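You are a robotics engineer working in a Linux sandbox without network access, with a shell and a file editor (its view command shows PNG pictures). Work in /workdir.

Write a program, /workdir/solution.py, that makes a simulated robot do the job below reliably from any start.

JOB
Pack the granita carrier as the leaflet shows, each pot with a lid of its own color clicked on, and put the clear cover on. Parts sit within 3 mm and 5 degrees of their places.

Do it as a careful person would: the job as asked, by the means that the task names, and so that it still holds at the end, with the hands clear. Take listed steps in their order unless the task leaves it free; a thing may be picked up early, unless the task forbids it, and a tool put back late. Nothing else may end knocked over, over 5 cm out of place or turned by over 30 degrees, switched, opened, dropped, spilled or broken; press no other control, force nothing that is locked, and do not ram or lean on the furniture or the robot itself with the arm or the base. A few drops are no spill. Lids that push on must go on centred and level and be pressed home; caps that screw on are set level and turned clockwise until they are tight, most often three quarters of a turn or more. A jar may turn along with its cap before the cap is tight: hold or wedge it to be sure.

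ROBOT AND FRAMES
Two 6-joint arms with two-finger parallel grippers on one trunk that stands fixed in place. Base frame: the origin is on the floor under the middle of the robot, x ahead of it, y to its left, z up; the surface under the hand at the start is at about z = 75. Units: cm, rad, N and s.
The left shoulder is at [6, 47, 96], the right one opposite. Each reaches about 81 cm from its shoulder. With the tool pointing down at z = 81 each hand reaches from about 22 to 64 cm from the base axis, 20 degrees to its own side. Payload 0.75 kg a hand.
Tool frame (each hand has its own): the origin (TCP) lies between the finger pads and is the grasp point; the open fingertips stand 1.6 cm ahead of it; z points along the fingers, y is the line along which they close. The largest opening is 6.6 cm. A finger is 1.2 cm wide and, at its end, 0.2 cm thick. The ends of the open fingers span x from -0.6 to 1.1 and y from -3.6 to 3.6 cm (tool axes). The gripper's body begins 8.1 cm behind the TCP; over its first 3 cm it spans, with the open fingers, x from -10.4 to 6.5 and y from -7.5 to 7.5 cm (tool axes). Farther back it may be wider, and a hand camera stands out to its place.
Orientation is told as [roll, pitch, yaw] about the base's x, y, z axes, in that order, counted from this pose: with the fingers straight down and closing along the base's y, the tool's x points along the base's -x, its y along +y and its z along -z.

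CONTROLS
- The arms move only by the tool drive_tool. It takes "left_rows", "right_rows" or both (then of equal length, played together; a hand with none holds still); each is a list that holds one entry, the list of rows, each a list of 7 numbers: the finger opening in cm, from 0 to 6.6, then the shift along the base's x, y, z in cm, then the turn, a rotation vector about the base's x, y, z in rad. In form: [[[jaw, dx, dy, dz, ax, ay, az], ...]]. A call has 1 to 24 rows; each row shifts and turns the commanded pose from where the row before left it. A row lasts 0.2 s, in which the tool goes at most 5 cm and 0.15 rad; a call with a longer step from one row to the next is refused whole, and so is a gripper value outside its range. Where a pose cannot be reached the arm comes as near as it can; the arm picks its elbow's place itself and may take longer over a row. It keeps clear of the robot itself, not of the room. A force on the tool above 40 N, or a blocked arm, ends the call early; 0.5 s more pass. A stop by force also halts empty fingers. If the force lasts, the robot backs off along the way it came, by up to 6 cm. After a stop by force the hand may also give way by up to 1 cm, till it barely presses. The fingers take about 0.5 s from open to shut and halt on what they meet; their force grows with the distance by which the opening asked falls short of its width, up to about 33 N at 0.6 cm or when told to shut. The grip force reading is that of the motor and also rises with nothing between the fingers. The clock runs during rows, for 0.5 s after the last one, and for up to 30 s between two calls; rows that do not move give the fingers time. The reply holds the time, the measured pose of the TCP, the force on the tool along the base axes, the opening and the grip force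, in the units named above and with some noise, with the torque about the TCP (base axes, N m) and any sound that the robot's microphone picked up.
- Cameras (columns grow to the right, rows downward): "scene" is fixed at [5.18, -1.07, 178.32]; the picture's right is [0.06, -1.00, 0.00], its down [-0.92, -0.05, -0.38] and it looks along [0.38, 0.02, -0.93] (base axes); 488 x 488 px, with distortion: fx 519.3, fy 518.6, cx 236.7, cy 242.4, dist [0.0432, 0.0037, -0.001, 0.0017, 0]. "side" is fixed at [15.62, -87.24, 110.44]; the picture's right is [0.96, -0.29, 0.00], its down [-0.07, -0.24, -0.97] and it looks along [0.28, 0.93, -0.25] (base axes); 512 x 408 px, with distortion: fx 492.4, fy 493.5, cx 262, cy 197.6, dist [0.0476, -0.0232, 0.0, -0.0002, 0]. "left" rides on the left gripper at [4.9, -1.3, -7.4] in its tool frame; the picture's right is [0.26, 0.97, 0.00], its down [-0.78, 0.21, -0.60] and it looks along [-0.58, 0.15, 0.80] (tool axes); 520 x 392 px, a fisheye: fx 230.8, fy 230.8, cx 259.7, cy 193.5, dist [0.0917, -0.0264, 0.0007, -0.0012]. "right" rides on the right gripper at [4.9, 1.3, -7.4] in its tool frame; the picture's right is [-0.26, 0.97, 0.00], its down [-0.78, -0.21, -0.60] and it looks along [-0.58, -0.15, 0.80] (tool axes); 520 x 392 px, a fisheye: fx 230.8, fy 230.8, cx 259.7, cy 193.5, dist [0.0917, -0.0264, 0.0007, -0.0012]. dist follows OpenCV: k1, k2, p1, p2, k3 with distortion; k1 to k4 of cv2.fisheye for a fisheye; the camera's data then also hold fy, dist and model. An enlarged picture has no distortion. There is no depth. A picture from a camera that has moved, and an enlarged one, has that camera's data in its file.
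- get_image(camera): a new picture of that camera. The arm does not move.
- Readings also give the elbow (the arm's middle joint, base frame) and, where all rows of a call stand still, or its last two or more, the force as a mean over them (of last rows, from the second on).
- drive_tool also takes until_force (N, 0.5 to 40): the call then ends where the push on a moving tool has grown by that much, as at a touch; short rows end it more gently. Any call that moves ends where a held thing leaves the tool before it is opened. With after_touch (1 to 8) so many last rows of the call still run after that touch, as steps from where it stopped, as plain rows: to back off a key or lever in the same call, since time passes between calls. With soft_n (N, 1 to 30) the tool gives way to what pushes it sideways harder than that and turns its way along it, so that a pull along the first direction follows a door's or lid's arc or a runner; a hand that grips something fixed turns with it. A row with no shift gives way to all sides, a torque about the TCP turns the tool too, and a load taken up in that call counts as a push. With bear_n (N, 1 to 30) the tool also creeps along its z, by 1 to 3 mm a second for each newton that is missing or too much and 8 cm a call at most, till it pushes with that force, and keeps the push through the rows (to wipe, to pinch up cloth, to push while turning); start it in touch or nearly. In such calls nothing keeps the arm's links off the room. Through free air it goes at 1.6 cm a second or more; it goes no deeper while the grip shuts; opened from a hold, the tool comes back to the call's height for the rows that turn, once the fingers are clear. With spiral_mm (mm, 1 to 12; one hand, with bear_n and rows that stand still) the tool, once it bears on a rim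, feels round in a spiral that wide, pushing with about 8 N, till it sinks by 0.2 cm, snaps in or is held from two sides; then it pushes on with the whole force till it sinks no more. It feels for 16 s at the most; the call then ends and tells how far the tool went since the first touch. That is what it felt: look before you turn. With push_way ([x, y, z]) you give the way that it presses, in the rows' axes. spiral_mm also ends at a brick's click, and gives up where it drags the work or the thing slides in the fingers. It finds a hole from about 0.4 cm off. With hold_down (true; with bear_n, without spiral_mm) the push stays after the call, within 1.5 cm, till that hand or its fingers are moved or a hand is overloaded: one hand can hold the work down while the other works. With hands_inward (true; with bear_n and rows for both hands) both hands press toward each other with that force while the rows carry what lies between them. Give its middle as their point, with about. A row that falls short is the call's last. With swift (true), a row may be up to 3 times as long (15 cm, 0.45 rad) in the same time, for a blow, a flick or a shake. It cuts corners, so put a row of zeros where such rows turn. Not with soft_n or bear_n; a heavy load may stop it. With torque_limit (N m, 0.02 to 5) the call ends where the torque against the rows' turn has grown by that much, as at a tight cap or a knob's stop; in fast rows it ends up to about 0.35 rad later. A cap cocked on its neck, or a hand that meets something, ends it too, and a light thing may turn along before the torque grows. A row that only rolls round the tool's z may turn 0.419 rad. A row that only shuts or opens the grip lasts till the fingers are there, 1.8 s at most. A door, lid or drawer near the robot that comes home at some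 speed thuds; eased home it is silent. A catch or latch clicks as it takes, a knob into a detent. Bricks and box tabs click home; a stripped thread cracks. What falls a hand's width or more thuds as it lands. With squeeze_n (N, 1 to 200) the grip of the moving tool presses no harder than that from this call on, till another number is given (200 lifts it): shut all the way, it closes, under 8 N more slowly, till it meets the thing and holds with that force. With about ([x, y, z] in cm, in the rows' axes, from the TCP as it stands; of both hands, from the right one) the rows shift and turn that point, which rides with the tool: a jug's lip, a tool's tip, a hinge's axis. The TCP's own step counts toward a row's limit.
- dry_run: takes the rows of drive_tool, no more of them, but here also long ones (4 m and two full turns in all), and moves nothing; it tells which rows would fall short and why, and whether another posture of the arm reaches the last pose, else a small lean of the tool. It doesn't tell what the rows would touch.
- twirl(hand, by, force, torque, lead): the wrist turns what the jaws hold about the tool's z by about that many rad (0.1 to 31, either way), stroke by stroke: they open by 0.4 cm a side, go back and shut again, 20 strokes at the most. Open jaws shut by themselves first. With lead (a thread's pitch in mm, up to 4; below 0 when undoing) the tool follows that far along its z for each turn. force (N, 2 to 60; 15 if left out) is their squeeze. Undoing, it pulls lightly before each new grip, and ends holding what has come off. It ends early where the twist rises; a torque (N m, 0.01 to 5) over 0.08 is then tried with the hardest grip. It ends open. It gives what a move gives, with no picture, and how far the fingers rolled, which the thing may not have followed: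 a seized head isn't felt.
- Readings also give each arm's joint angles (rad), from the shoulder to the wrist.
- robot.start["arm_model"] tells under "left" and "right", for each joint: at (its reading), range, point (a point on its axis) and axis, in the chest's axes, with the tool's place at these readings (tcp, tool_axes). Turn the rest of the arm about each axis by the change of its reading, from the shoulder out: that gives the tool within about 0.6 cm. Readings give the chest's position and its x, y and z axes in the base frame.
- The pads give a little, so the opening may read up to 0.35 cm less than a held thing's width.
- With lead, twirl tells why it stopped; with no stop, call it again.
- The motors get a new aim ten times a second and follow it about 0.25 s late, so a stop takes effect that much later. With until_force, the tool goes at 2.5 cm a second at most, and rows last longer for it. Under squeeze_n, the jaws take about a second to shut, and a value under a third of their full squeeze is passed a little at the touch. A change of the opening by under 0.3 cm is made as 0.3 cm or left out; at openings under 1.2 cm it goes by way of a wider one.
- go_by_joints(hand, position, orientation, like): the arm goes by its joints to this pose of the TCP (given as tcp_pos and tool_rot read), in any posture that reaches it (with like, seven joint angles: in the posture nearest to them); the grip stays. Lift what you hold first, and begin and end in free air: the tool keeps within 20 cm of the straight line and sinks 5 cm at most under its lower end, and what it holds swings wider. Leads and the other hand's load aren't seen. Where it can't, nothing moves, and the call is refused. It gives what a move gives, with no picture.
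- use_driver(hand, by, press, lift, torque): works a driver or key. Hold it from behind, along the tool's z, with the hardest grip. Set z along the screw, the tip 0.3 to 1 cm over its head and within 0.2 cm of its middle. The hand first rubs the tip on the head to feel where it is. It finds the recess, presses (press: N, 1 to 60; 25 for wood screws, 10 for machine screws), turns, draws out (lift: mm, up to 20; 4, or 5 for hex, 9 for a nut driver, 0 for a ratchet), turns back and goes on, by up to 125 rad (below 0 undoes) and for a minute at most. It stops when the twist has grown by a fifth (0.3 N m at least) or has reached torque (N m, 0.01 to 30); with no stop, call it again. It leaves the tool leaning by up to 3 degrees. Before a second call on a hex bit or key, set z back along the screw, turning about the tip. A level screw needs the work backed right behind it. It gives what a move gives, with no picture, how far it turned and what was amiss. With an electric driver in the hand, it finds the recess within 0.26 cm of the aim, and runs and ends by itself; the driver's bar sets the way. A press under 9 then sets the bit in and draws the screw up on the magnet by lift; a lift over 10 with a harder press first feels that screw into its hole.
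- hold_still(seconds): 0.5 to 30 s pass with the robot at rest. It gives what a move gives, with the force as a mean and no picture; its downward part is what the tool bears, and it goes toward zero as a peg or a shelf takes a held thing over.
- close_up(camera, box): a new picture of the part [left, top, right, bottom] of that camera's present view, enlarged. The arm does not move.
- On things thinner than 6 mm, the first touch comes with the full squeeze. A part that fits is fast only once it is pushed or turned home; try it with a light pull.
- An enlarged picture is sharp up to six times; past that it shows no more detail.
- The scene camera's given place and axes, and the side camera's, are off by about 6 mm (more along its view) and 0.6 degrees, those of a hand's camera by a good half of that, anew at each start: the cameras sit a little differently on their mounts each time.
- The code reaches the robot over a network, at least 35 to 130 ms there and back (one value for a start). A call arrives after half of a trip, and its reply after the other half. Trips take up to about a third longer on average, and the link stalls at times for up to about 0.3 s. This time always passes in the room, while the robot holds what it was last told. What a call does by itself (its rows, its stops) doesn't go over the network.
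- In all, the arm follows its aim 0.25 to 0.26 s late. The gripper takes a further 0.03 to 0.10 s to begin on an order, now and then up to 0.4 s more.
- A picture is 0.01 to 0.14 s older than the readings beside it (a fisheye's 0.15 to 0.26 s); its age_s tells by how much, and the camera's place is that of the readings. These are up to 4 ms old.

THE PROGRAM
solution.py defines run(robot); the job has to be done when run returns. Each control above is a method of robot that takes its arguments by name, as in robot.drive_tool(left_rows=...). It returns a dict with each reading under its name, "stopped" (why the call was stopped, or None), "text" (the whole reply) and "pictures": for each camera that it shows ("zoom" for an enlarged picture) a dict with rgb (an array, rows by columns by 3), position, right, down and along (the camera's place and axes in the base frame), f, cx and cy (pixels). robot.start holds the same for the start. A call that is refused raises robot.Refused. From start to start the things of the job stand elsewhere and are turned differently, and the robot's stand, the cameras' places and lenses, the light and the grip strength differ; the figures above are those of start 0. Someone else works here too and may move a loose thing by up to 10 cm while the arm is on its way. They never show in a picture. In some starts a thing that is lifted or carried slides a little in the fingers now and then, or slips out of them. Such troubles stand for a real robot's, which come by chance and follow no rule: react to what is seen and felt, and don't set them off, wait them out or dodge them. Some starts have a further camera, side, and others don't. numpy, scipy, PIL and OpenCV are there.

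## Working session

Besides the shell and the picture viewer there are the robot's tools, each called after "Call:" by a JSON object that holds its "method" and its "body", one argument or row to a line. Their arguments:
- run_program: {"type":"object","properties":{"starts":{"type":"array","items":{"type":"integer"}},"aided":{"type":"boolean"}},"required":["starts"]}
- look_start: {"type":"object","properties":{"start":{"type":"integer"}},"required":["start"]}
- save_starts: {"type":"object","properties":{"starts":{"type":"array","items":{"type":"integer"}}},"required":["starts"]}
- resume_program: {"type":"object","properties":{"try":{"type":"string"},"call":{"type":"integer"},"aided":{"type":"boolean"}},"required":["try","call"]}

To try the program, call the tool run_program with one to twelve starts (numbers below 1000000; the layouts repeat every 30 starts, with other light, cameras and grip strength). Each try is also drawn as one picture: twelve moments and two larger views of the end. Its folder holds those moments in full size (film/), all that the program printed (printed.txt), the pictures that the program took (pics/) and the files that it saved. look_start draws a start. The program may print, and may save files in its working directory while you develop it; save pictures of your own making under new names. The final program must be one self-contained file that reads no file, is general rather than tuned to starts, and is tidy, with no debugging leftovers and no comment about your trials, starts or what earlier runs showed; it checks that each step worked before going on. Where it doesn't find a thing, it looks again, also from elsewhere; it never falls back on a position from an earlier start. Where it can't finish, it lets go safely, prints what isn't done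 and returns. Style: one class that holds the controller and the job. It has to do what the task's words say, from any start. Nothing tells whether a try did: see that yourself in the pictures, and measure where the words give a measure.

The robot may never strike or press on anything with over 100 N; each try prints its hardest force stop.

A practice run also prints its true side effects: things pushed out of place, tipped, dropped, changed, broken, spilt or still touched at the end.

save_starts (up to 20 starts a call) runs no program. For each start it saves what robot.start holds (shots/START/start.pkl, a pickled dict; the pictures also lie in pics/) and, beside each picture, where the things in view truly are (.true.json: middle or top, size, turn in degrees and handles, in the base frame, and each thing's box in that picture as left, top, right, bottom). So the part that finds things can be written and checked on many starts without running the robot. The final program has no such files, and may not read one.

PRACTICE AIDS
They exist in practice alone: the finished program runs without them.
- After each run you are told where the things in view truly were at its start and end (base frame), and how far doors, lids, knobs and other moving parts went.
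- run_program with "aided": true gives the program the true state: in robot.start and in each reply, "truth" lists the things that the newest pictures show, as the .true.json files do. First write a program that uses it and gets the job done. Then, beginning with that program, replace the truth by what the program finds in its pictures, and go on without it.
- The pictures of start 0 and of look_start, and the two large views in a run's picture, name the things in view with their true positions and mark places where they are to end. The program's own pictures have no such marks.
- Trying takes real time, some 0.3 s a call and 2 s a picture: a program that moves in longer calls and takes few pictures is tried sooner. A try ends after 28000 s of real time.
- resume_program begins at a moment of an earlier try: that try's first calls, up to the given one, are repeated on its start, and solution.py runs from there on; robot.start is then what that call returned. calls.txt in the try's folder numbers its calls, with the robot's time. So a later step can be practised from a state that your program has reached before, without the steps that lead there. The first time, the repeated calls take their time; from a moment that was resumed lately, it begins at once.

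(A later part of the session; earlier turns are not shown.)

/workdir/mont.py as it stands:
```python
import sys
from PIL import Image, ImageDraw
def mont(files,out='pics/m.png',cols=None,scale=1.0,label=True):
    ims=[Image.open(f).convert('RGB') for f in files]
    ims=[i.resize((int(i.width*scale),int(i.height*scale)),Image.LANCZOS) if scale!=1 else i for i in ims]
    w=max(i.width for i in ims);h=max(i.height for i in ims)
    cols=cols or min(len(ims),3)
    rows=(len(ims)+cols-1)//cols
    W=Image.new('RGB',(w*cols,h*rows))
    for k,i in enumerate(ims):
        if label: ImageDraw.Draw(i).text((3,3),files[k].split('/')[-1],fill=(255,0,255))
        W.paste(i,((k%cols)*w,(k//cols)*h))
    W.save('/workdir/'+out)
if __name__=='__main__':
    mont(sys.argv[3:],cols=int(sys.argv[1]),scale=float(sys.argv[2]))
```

View /workdir/pics/m.png

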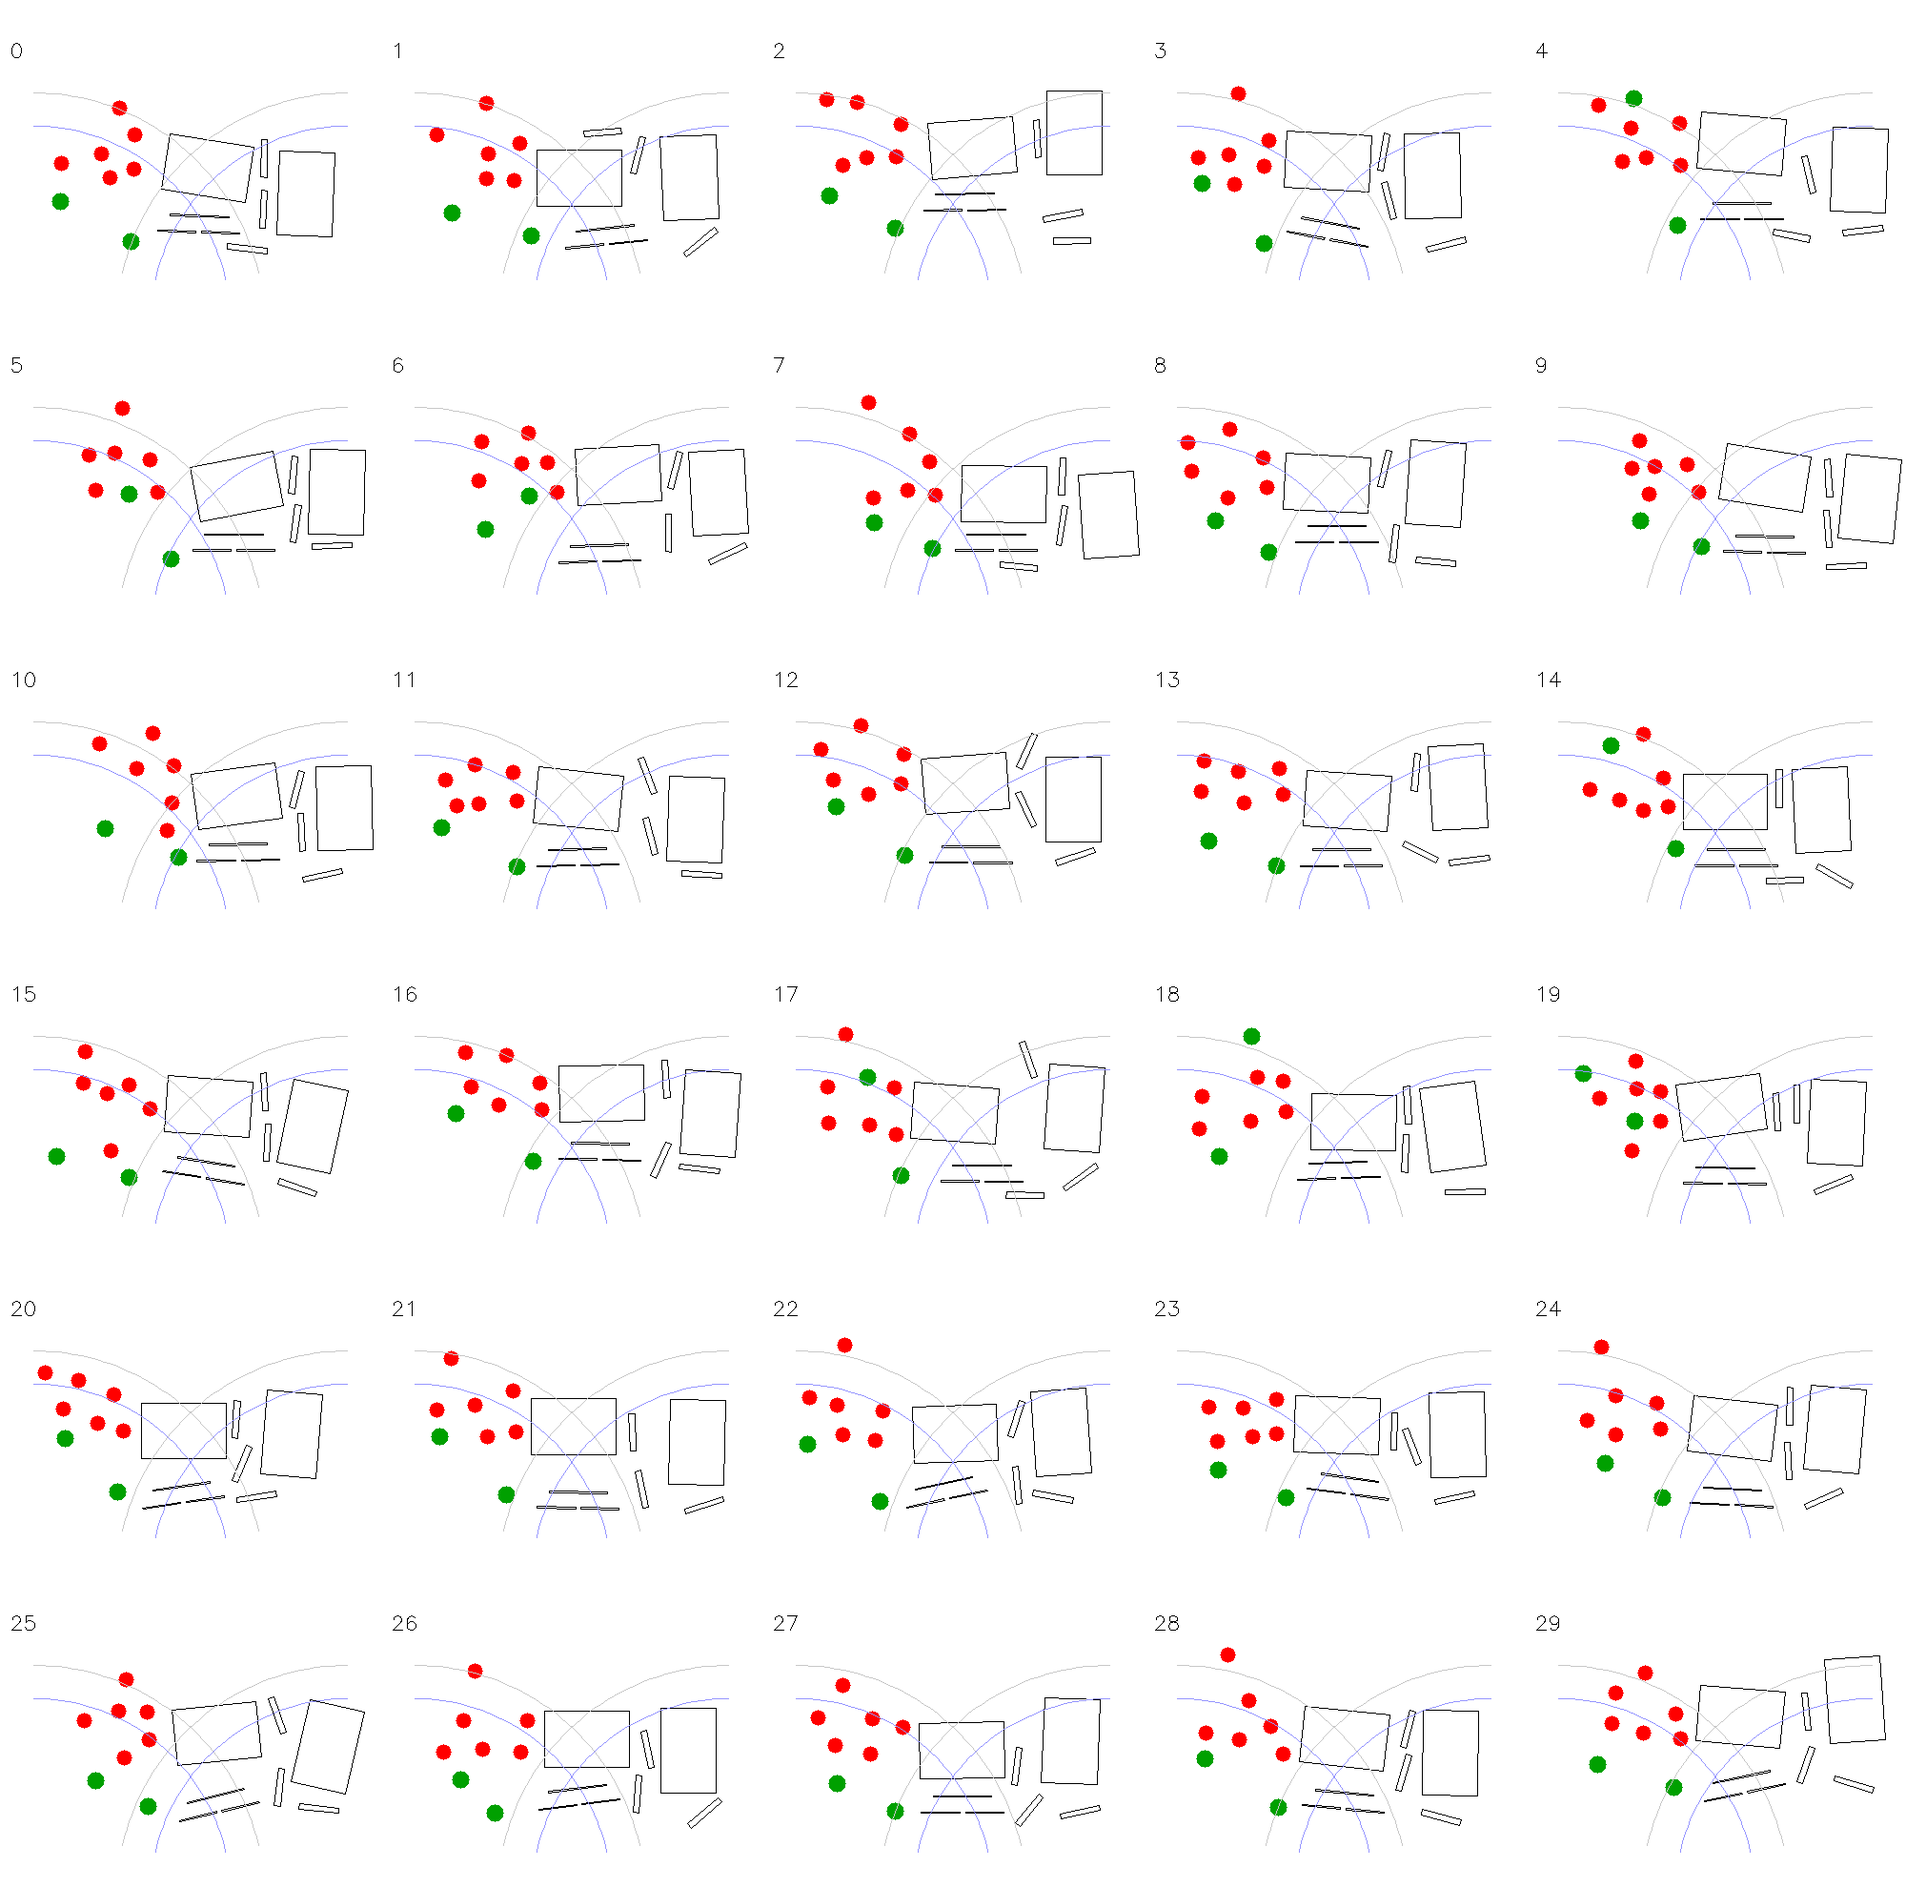

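```bash
cd /workdir; cat > dev.py <<'E'
import numpy as np, cv2, pickle, os, time
from scipy.spatial.transform import Rotation as Rot
R0=np.diag([-1.,1,-1])
def rpy(r): return Rot.from_euler('xyz',r).as_matrix()@R0
def rv(v): return Rot.from_rotvec(v).as_matrix()
def lean(az,th,spin=0):
    return rv([0,0,az])@rv([0,-th,0])@rv([0,0,spin])@R0
def proj(p,X):
    d=np.atleast_2d(X)-p['position']; c=np.stack([d@p['right'],d@p['down'],d@p['along']],1)
    if p.get('model')=='fisheye':
        r=np.hypot(c[:,0],c[:,1]); t=np.arctan2(r,c[:,2]); k=p['dist']
        td=t*(1+k[0]*t**2+k[1]*t**4+k[2]*t**6+k[3]*t**8); xy=c[:,:2]*(td/np.maximum(r,1e-9))[:,None]
    else:
        xy=c[:,:2]/c[:,2:]
        if 'dist' in p:
            k=p['dist']; x,y=xy.T; r2=x*x+y*y; g=1+k[0]*r2+k[1]*r2**2+k[4]*r2**3
            xy=np.stack([x*g+2*k[2]*x*y+k[3]*(r2+2*x*x),y*g+k[2]*(r2+2*y*y)+2*k[3]*x*y],1)
    return xy*[p['f'],p.get('fy',p['f'])]+[p['cx'],p['cy']]
class Dev:
    def __init__(s,robot):
        s.r=robot; s.last=robot.start; s.log=[]
        s.cmd={h:(np.array(s.last[h+'_tcp_pos']),rpy(s.last[h+'_tool_rot'])) for h in('left','right')}
        s.jaw={'left':6.6,'right':6.6}; s.cams=dict(robot.start['pictures'])
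    def rec(s,r,tag):
        s.last=r
        s.log.append(dict(r,tag=tag,cmd=dict(s.cmd),wall=time.time())); return r
    def go(s,h,p,R,jaw=None,step=4,rstep=0.14,hold=0,**kw):
        p0,Rc=s.cmd[h]; p=np.array(p,float)
        if jaw is not None: s.jaw[h]=jaw
        w=Rot.from_matrix(R@Rc.T).as_rotvec(); d=p-p0
        n=max(1,int(np.ceil(max(np.linalg.norm(d)/step,np.linalg.norm(w)/rstep))))
        rows=[[s.jaw[h],*(d/n),*(w/n)]]*n+[[s.jaw[h],0,0,0,0,0,0]]*hold
        s.cmd[h]=(p,R)
        for i in range(0,len(rows),24):
            r=s.r.drive_tool(**{h+'_rows':[[list(map(float,x)) for x in rows[i:i+24]]]},**kw)
        s.rec(r,'go')
        e=np.array(r[h+'_tcp_pos'])-p; er=Rot.from_matrix(rpy(r[h+'_tool_rot'])@R.T).as_rotvec()
        print('%.1f'%r['time'],h,'cmd',np.round(p,2),'err',np.round(e,2),np.round(np.degrees(er),2),'F',r[h+'_contact_force'],'w',r[h+'_gripper_width'],r['stopped'])
        return r
    def pic(s,c,tag=''):
        r=s.r.get_image(camera=c); s.cams[c]=r['pictures'][c]; return s.rec(r,c+tag)
    def zoom(s,c,box,tag=''):
        return s.rec(s.r.close_up(camera=c,box=[int(round(x)) for x in box]),'zoom'+c+tag)
    def zat(s,c,X,half,tag=''):
        u=proj(s.cams[c],np.array(X,float))[0]; H,W=s.cams[c]['rgb'].shape[:2]
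        u=np.clip(u,half,[W-half,H-half])
        return s.zoom(c,[u[0]-half,u[1]-half,u[0]+half,u[1]+half],tag)
    def save(s): pickle.dump(dict(log=s.log,start=s.r.start),open('log.pkl','wb'))
E
cat > solution.py <<'E'
import sys,os,time
print(os.getcwd(),os.listdir('.'),os.path.exists('/workdir/dev.py'),os.cpu_count())
sys.path.insert(0,'/workdir')
from dev import *
def run(robot):
    t0=time.time()
    D=Dev(robot)
    D.go('left',[27,39,108],R0); D.go('right',[26,-41,109],R0)
    print(time.time()-t0)
    T=robot.start['truth']
    b=[t for t in T if t['name']=='carrier base'][0]
    c=np.array(b['centre'])
    D.zat('scene',c,70)
    print(time.time()-t0)
    for dx in(-4,4):
        for dy in (-6.5,6.5): D.zat('scene',c+[dx,dy,0],41)
    print(time.time()-t0)
    D.go('right',[36,-20,100],R0)
    D.zat('side',[36,-20,108],90); D.zat('side',[36,-20,103],40)
    D.go('right',[36,-20,100],lean(np.pi/2,0))
    D.zat('side',[36,-20,108],90); D.zat('side',[36,-20,103],40)
    D.go('right',[36,-20,100],lean(np.pi/2,0),jaw=0,hold=3)
    D.zat('side',[36,-20,108],90); D.pic('right')
    D.go('right',[36,-20,100],lean(np.pi/2,0),jaw=6.6,hold=3)
    print(time.time()-t0)
    for k in range(3): D.go('right',[36,-20,100],lean(np.pi/2,0))
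    for k in range(8): D.go('right',[36+0.1*(k+1),-20,100],lean(np.pi/2,0))
    for k in range(12): D.go('right',[36.8-0.1*(k+1),-20,100],lean(np.pi/2,0))
    print(time.time()-t0)
    D.go('right',c+[-4,-4,14],lean(0.7,0.3)); D.pic('right'); D.zoom('right',[160,60,360,260])
    D.go('right',c+[0,0,8],lean(0.7,0.55)); D.pic('right'); D.zoom('right',[160,60,360,260]); D.zat('side',c+[-4,-4,14],80); D.pic('scene')
    print(D.last['text'])
    print(time.time()-t0)
    D.save()
E
```

```text
(no output)
```

Call:
{"method": "run_program", "body": {
  "starts": [0],
  "aided": true
}}

```text
start 0: the program ran to its end; ended at 35 s after 48 calls; force stops 0; side effects: none; picture: runs/004_start0/film.png
truly, at the start (base frame, cm): carrier base middle [52.5, -5.1, 77.1], turned -99.0 degrees; long divider middle [38.1, -2.7, 77.8], turned -92.0 degrees; short divider middle [33.5, 4.1, 77.8], turned -92.0 degrees; freezer pack middle [40.1, -21.9, 78.1], turned -3.0 degrees; short divider middle [33.1, -9.1, 77.8], turned -92.0 degrees; freezer pack middle [55.3, -22.1, 78.1], turned -1.0 degrees; spoon packet middle [28.3, -17.0, 77.8], turned -97.0 degrees; granita pot middle [49.7, 24.2, 77.7], turned -93.0 degrees; granita pot middle [62.3, 16.7, 77.7], turned 164.0 degrees; granita pot middle [53.9, 38.8, 77.7], turned -65.0 degrees; granita pot middle [52.1, 17.1, 77.7], turned -83.0 degrees; granita pot middle [56.8, 26.6, 77.7], turned 162.0 degrees; granita pot middle [70.5, 21.2, 77.7], turned 48.0 degrees; carrier cover middle [44.7, -34.5, 79.3], turned -2.0 degrees; pot lid middle [42.4, 39.1, 75.8], turned -5.0 degrees; pot lid middle [30.5, 17.9, 75.8], turned -89.0 degrees
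truly, at the end (base frame, cm): carrier base middle [53.6, -2.0, 77.1], turned -98.0 degrees; long divider middle [38.1, -2.7, 77.8], turned -92.0 degrees; short divider middle [33.5, 4.1, 77.8], turned -92.0 degrees; freezer pack middle [40.1, -21.9, 78.1], turned -3.0 degrees; short divider middle [33.1, -9.1, 77.8], turned -92.0 degrees; freezer pack middle [55.3, -22.1, 78.1], turned -1.0 degrees; spoon packet middle [28.3, -17.0, 77.8], turned -97.0 degrees; granita pot middle [49.7, 24.2, 77.7], turned -93.0 degrees; granita pot middle [62.3, 16.7, 77.7], turned 164.0 degrees; granita pot middle [53.9, 38.8, 77.7], turned -65.0 degrees; granita pot middle [52.1, 17.1, 77.7], turned -83.0 degrees; granita pot middle [56.8, 26.6, 77.7], turned 162.0 degrees; granita pot middle [70.5, 21.2, 77.7], turned 48.0 degrees; carrier cover middle [44.7, -34.5, 79.3], turned -2.0 degrees; pot lid middle [42.4, 39.1, 75.8], turned -5.0 degrees; pot lid middle [30.5, 17.9, 75.8], turned -89.0 degrees
0.17  1.89 -0.11] F [-7.2, -6.6, -3.0] w 6.61 None
16.2 right cmd [ 36.1 -20.  100. ] err [-0.1  -0.03  0.33] [-0.17  1.89 -0.11] F [-7.7, -5.6, -2.7] w 6.61 None
17.0 right cmd [ 36.2 -20.  100. ] err [-0.19 -0.03  0.34] [-0.17  1.89 -0.11] F [-6.2, -6.4, -2.7] w 6.61 None
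17.8 right cmd [ 36.3 -20.  100. ] err [-0.15 -0.06  0.37] [-0.17  1.89 -0.11] F [-8.4, -7.9, -3.4] w 6.61 None
18.6 right cmd [ 36.4 -20.  100. ] err [-0.18 -0.07  0.28] [-0.17  1.89 -0.11] F [-6.8, -5.9, -1.7] w 6.61 None
19.4 right cmd [ 36.5 -20.  100. ] err [-0.14 -0.1   0.28] [-0.06  1.78 -0.1 ] F [-5.9, -5.5, -1.0] w 6.61 None
20.1 right cmd [ 36.6 -20.  100. ] err [-0.19 -0.09  0.31] [-0.06  1.78 -0.1 ] F [-8.1, -6.4, -2.5] w 6.61 None
20.9 right cmd [ 36.7 -20.  100. ] err [-0.22 -0.08  0.31] [ 0.    1.72 -0.1 ] F [-8.6, -6.9, -3.4] w 6.61 None
21.7 right cmd [ 36.8 -20.  100. ] err [-0.19 -0.05  0.34] [ 0.   1.6 -0.1] F [-8.4, -6.5, -3.5] w 6.61 None
22.4 right cmd [ 36.7 -20.  100. ] err [-0.02 -0.09  0.33] [ 0.   1.6 -0.1] F [-6.2, -4.4, -2.0] w 6.61 None
23.2 right cmd [ 36.6 -20.  100. ] err [ 0.08 -0.08  0.33] [ 0.   1.6 -0.1] F [-2.0, -2.0, -0.8] w 6.61 None
23.9 right cmd [ 36.5 -20.  100. ] err [ 0.18 -0.08  0.33] [ 0.   1.6 -0.1] F [2.8, 2.2, 0.6] w 6.61 None
24.7 right cmd [ 36.4 -20.  100. ] err [ 0.23 -0.02  0.32] [ 0.    1.72 -0.1 ] F [4.9, 4.1, 2.5] w 6.61 None
25.5 right cmd [ 36.3 -20.  100. ] err [0.15 0.01 0.2 ] [-0.11  1.78 -0.1 ] F [6.7, 4.3, 3.4] w 6.61 None
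26.2 right cmd [ 36.2 -20.  100. ] err [ 0.18 -0.03  0.12] [-0.17  1.89 -0.11] F [7.2, 6.1, 3.1] w 6.61 None
27.0 right cmd [ 36.1 -20.  100. ] err [0.24 0.03 0.11] [-0.17  2.01 -0.11] F [7.3, 5.1, 3.5] w 6.61 None
27.9 right cmd [ 36. -20. 100.] err [ 0.21  0.01 -0.03] [-0.28  2.06 -0.11] F [9.0, 7.9, 3.3] w 6.61 None
28.6 right cmd [ 35.9 -20.  100. ] err [ 0.2   0.03 -0.19] [-0.4   2.18 -0.11] F [9.9, 7.4, 2.1] w 6.61 None
29.4 right cmd [ 35.8 -20.  100. ] err [ 0.16 -0.06 -0.26] [-0.63  2.29 -0.12] F [9.8, 9.7, 1.9] w 6.61 None
30.2 right cmd [ 35.7 -20.  100. ] err [ 0.21 -0.01 -0.26] [-0.63  2.29 -0.12] F [10.7, 8.0, 1.2] w 6.61 None
30.9 right cmd [ 35.6 -20.  100. ] err [ 0.18 -0.06 -0.21] [-0.63  2.29 -0.12] F [11.8, 10.2, 2.0] w 6.61 None
18.201680660247803
33.1 right cmd [48.5 -9.1 91.1] err [-0.14 -0.23  0.03] [0.46 0.99 0.36] F [-10.9, -10.3, -0.6] w 6.61 None
34.4 right cmd [52.5 -5.1 85.1] err [-0.02 -0.14  0.42] [0.6  0.65 0.31] F [-0.2, -1.2, 4.1] w 6.61 None
taken
24.233737468719482
```

```bash
cd /workdir; d=$(ls -d runs/* | tail -1); echo $d; ls $d; cat $d/printed.txt
```

```text
runs/004_start0
calls.txt
film
film.png
log.pkl
pics
printed.txt
solution.py
/workdir/runs/004_start0 ['.link', 'solution.py', 'printed.txt', 'pics'] True 2
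1.6 left cmd [ 27.  39. 108.] err [ 0.28 -0.3   0.37] [-0.29 -0.17  0.11] F [6.4, -2.3, 4.3] w 6.61 None
4.0 right cmd [ 26. -41. 109.] err [0.28 0.13 0.59] [ 0.8  -0.34 -0.17] F [7.0, 1.6, 3.2] w 6.61 None
1.0981183052062988
1.8928923606872559
3.7396976947784424
6.3 right cmd [ 36. -20. 100.] err [-0.27 -0.2   0.3 ] [0.29 0.29 0.11] F [-7.2, -8.0, -1.8] w 6.61 None
9.4 right cmd [ 36. -20. 100.] err [-0.09 -0.14  0.34] [-0.11  1.78 -0.51] F [-4.1, -4.4, -1.4] w 6.61 None
11.3 right cmd [ 36. -20. 100.] err [-0.03 -0.04  0.33] [ 0.    1.72 -0.1 ] F [-1.0, -0.3, 1.1] w 0.0 None
13.2 right cmd [ 36. -20. 100.] err [-0.04 -0.04  0.34] [-0.17  1.89 -0.11] F [-9.1, -6.6, -4.9] w 6.61 None
10.806488513946533
13.9 right cmd [ 36. -20. 100.] err [-0.03 -0.03  0.35] [-0.17  1.89 -0.11] F [-7.7, -6.1, -3.3] w 6.61 None
14.7 right cmd [ 36. -20. 100.] err [-0.03 -0.03  0.35] [-0.17  1.89 -0.11] F [-7.5, -6.7, -3.7] w 6.61 None
15.5 right cmd [ 36. -20. 100.] err [-0.02 -0.02  0.36] [-0.17  1.89 -0.11] F [-7.2, -6.6, -3.0] w 6.61 None
16.2 right cmd [ 36.1 -20.  100. ] err [-0.1  -0.03  0.33] [-0.17  1.89 -0.11] F [-7.7, -5.6, -2.7] w 6.61 None
17.0 right cmd [ 36.2 -20.  100. ] err [-0.19 -0.03  0.34] [-0.17  1.89 -0.11] F [-6.2, -6.4, -2.7] w 6.61 None
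17.8 right cmd [ 36.3 -20.  100. ] err [-0.15 -0.06  0.37] [-0.17  1.89 -0.11] F [-8.4, -7.9, -3.4] w 6.61 None
18.6 right cmd [ 36.4 -20.  100. ] err [-0.18 -0.07  0.28] [-0.17  1.89 -0.11] F [-6.8, -5.9, -1.7] w 6.61 None
19.4 right cmd [ 36.5 -20.  100. ] err [-0.14 -0.1   0.28] [-0.06  1.78 -0.1 ] F [-5.9, -5.5, -1.0] w 6.61 None
20.1 right cmd [ 36.6 -20.  100. ] err [-0.19 -0.09  0.31] [-0.06  1.78 -0.1 ] F [-8.1, -6.4, -2.5] w 6.61 None
20.9 right cmd [ 36.7 -20.  100. ] err [-0.22 -0.08  0.31] [ 0.    1.72 -0.1 ] F [-8.6, -6.9, -3.4] w 6.61 None
21.7 right cmd [ 36.8 -20.  100. ] err [-0.19 -0.05  0.34] [ 0.   1.6 -0.1] F [-8.4, -6.5, -3.5] w 6.61 None
22.4 right cmd [ 36.7 -20.  100. ] err [-0.02 -0.09  0.33] [ 0.   1.6 -0.1] F [-6.2, -4.4, -2.0] w 6.61 None
23.2 right cmd [ 36.6 -20.  100. ] err [ 0.08 -0.08  0.33] [ 0.   1.6 -0.1] F [-2.0, -2.0, -0.8] w 6.61 None
23.9 right cmd [ 36.5 -20.  100. ] err [ 0.18 -0.08  0.33] [ 0.   1.6 -0.1] F [2.8, 2.2, 0.6] w 6.61 None
24.7 right cmd [ 36.4 -20.  100. ] err [ 0.23 -0.02  0.32] [ 0.    1.72 -0.1 ] F [4.9, 4.1, 2.5] w 6.61 None
25.5 right cmd [ 36.3 -20.  100. ] err [0.15 0.01 0.2 ] [-0.11  1.78 -0.1 ] F [6.7, 4.3, 3.4] w 6.61 None
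26.2 right cmd [ 36.2 -20.  100. ] err [ 0.18 -0.03  0.12] [-0.17  1.89 -0.11] F [7.2, 6.1, 3.1] w 6.61 None
27.0 right cmd [ 36.1 -20.  100. ] err [0.24 0.03 0.11] [-0.17  2.01 -0.11] F [7.3, 5.1, 3.5] w 6.61 None
27.9 right cmd [ 36. -20. 100.] err [ 0.21  0.01 -0.03] [-0.28  2.06 -0.11] F [9.0, 7.9, 3.3] w 6.61 None
28.6 right cmd [ 35.9 -20.  100. ] err [ 0.2   0.03 -0.19] [-0.4   2.18 -0.11] F [9.9, 7.4, 2.1] w 6.61 None
29.4 right cmd [ 35.8 -20.  100. ] err [ 0.16 -0.06 -0.26] [-0.63  2.29 -0.12] F [9.8, 9.7, 1.9] w 6.61 None
30.2 right cmd [ 35.7 -20.  100. ] err [ 0.21 -0.01 -0.26] [-0.63  2.29 -0.12] F [10.7, 8.0, 1.2] w 6.61 None
30.9 right cmd [ 35.6 -20.  100. ] err [ 0.18 -0.06 -0.21] [-0.63  2.29 -0.12] F [11.8, 10.2, 2.0] w 6.61 None
18.201680660247803
33.1 right cmd [48.5 -9.1 91.1] err [-0.14 -0.23  0.03] [0.46 0.99 0.36] F [-10.9, -10.3, -0.6] w 6.61 None
34.4 right cmd [52.5 -5.1 85.1] err [-0.02 -0.14  0.42] [0.6  0.65 0.31] F [-0.2, -1.2, 4.1] w 6.61 None
taken
24.233737468719482
```

```bash
cd /workdir; d=runs/004_start0; ls $d/pics/*.png | tr '\n' ' '; python3 mont.py 4 0.95 $(ls $d/pics/*.png | grep -v 000_ | tail -12)
```

```text
runs/004_start0/pics/000_left.png runs/004_start0/pics/000_right.png runs/004_start0/pics/000_scene.png runs/004_start0/pics/000_side.png runs/004_start0/pics/003_zoom.png runs/004_start0/pics/004_zoom.png runs/004_start0/pics/005_zoom.png runs/004_start0/pics/006_zoom.png runs/004_start0/pics/007_zoom.png runs/004_start0/pics/010_zoom.png runs/004_start0/pics/011_zoom.png runs/004_start0/pics/013_zoom.png runs/004_start0/pics/014_zoom.png runs/004_start0/pics/016_zoom.png runs/004_start0/pics/018_right.png runs/004_start0/pics/048_right.png runs/004_start0/pics/049_zoom.png runs/004_start0/pics/051_right.png runs/004_start0/pics/052_zoom.png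 runs/004_start0/pics/053_zoom.png runs/004_start0/pics/054_scene.png 
```

View /workdir/pics/m.png

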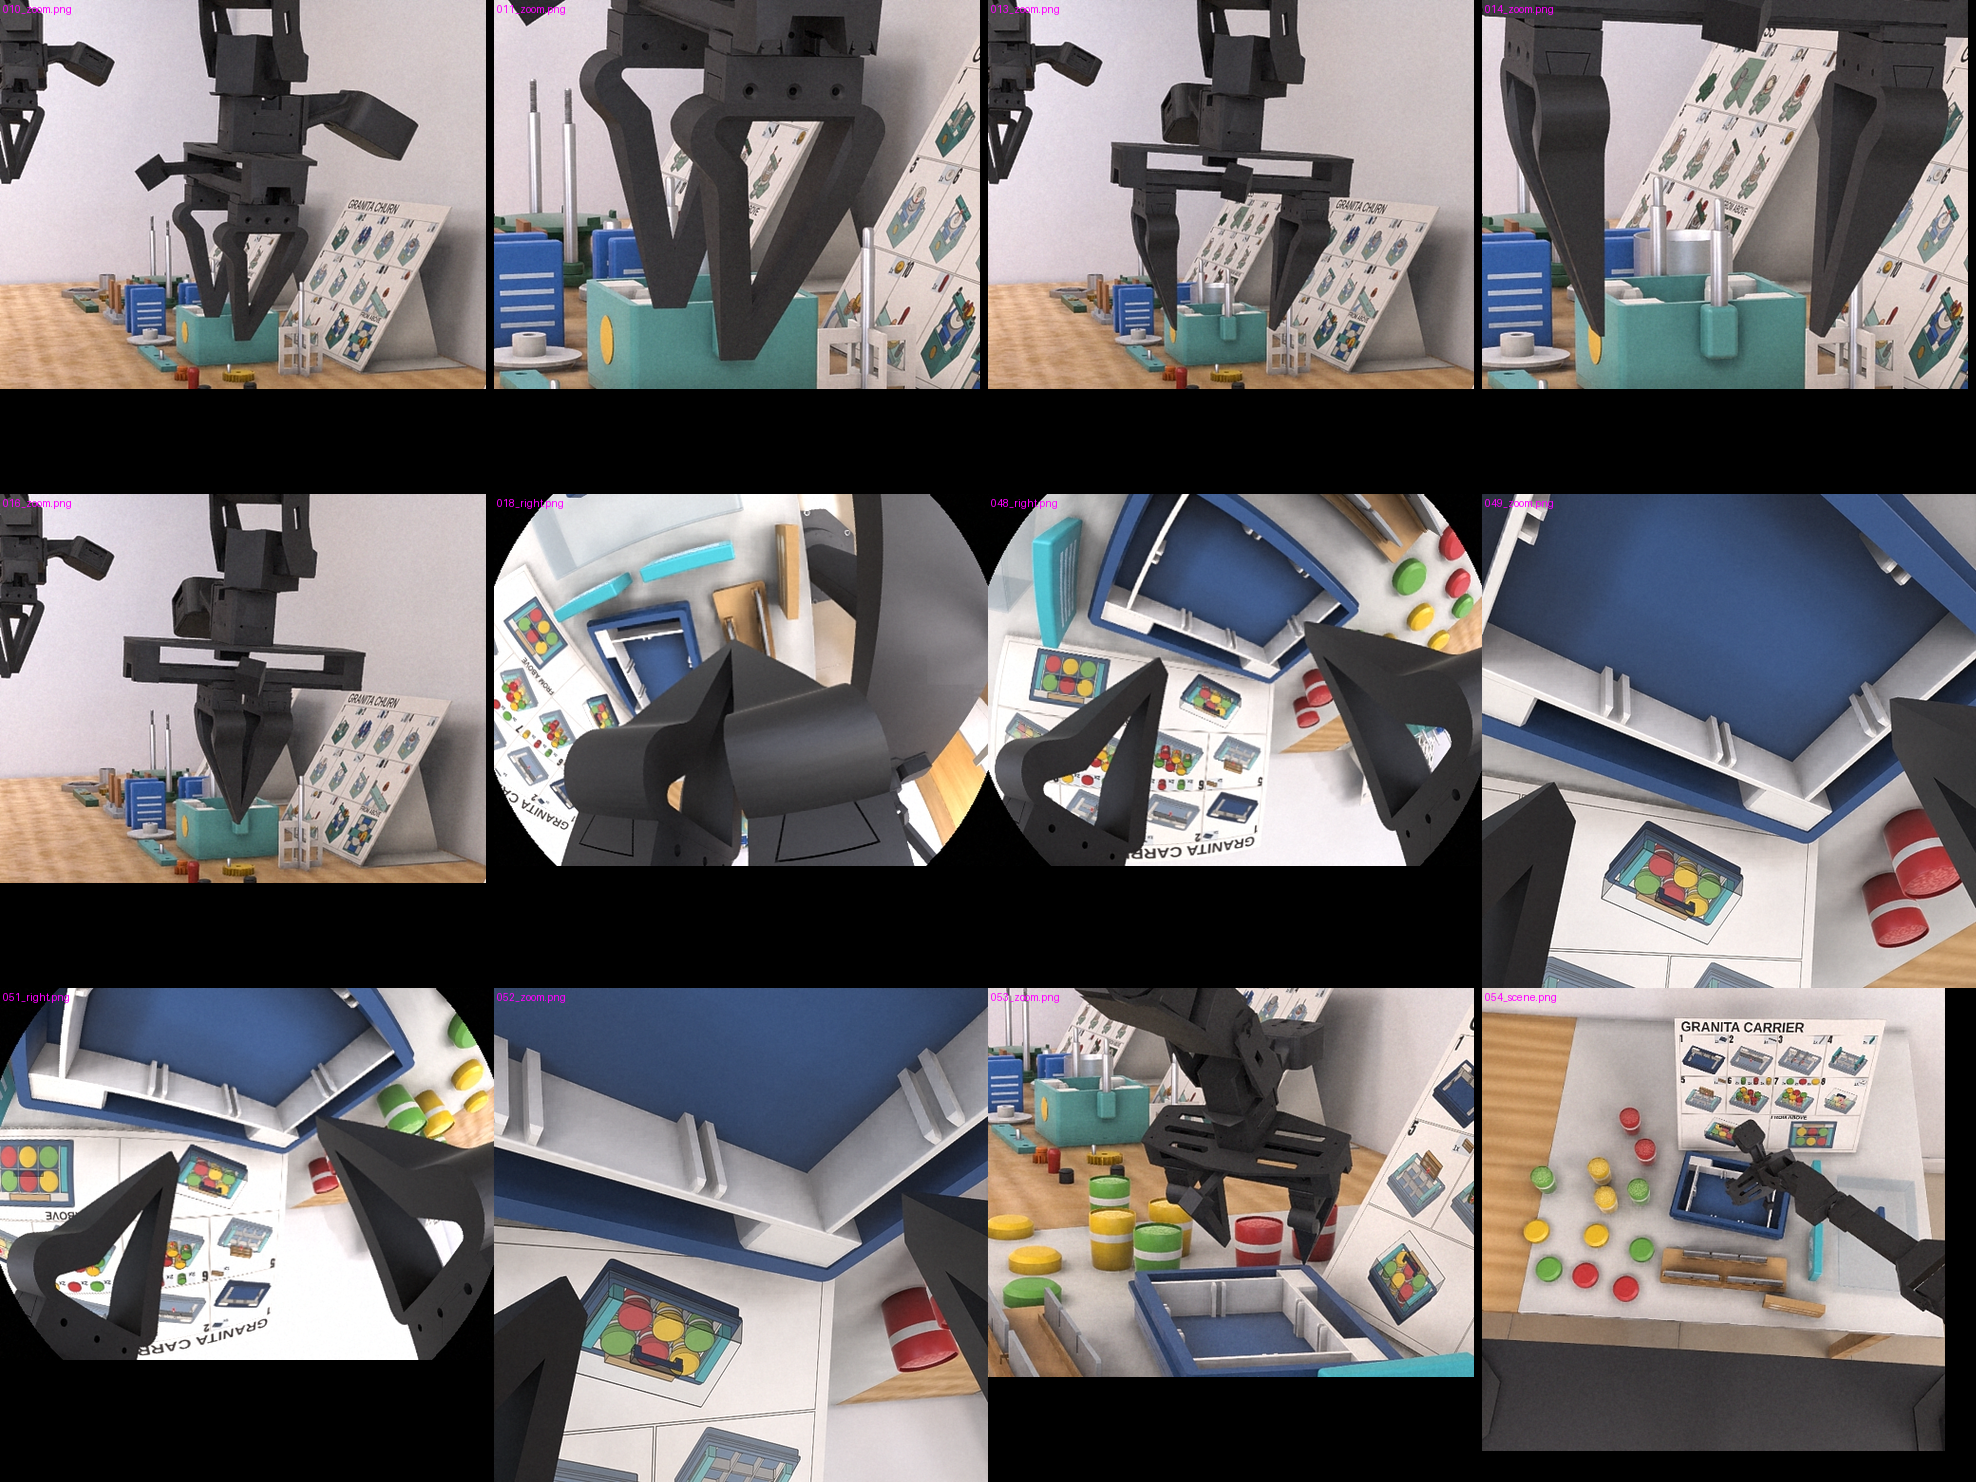

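```bash
cd /workdir; d=runs/004_start0; python3 mont.py 2 2 $d/pics/00[4567]_zoom.png
```

```text
(no output)
```

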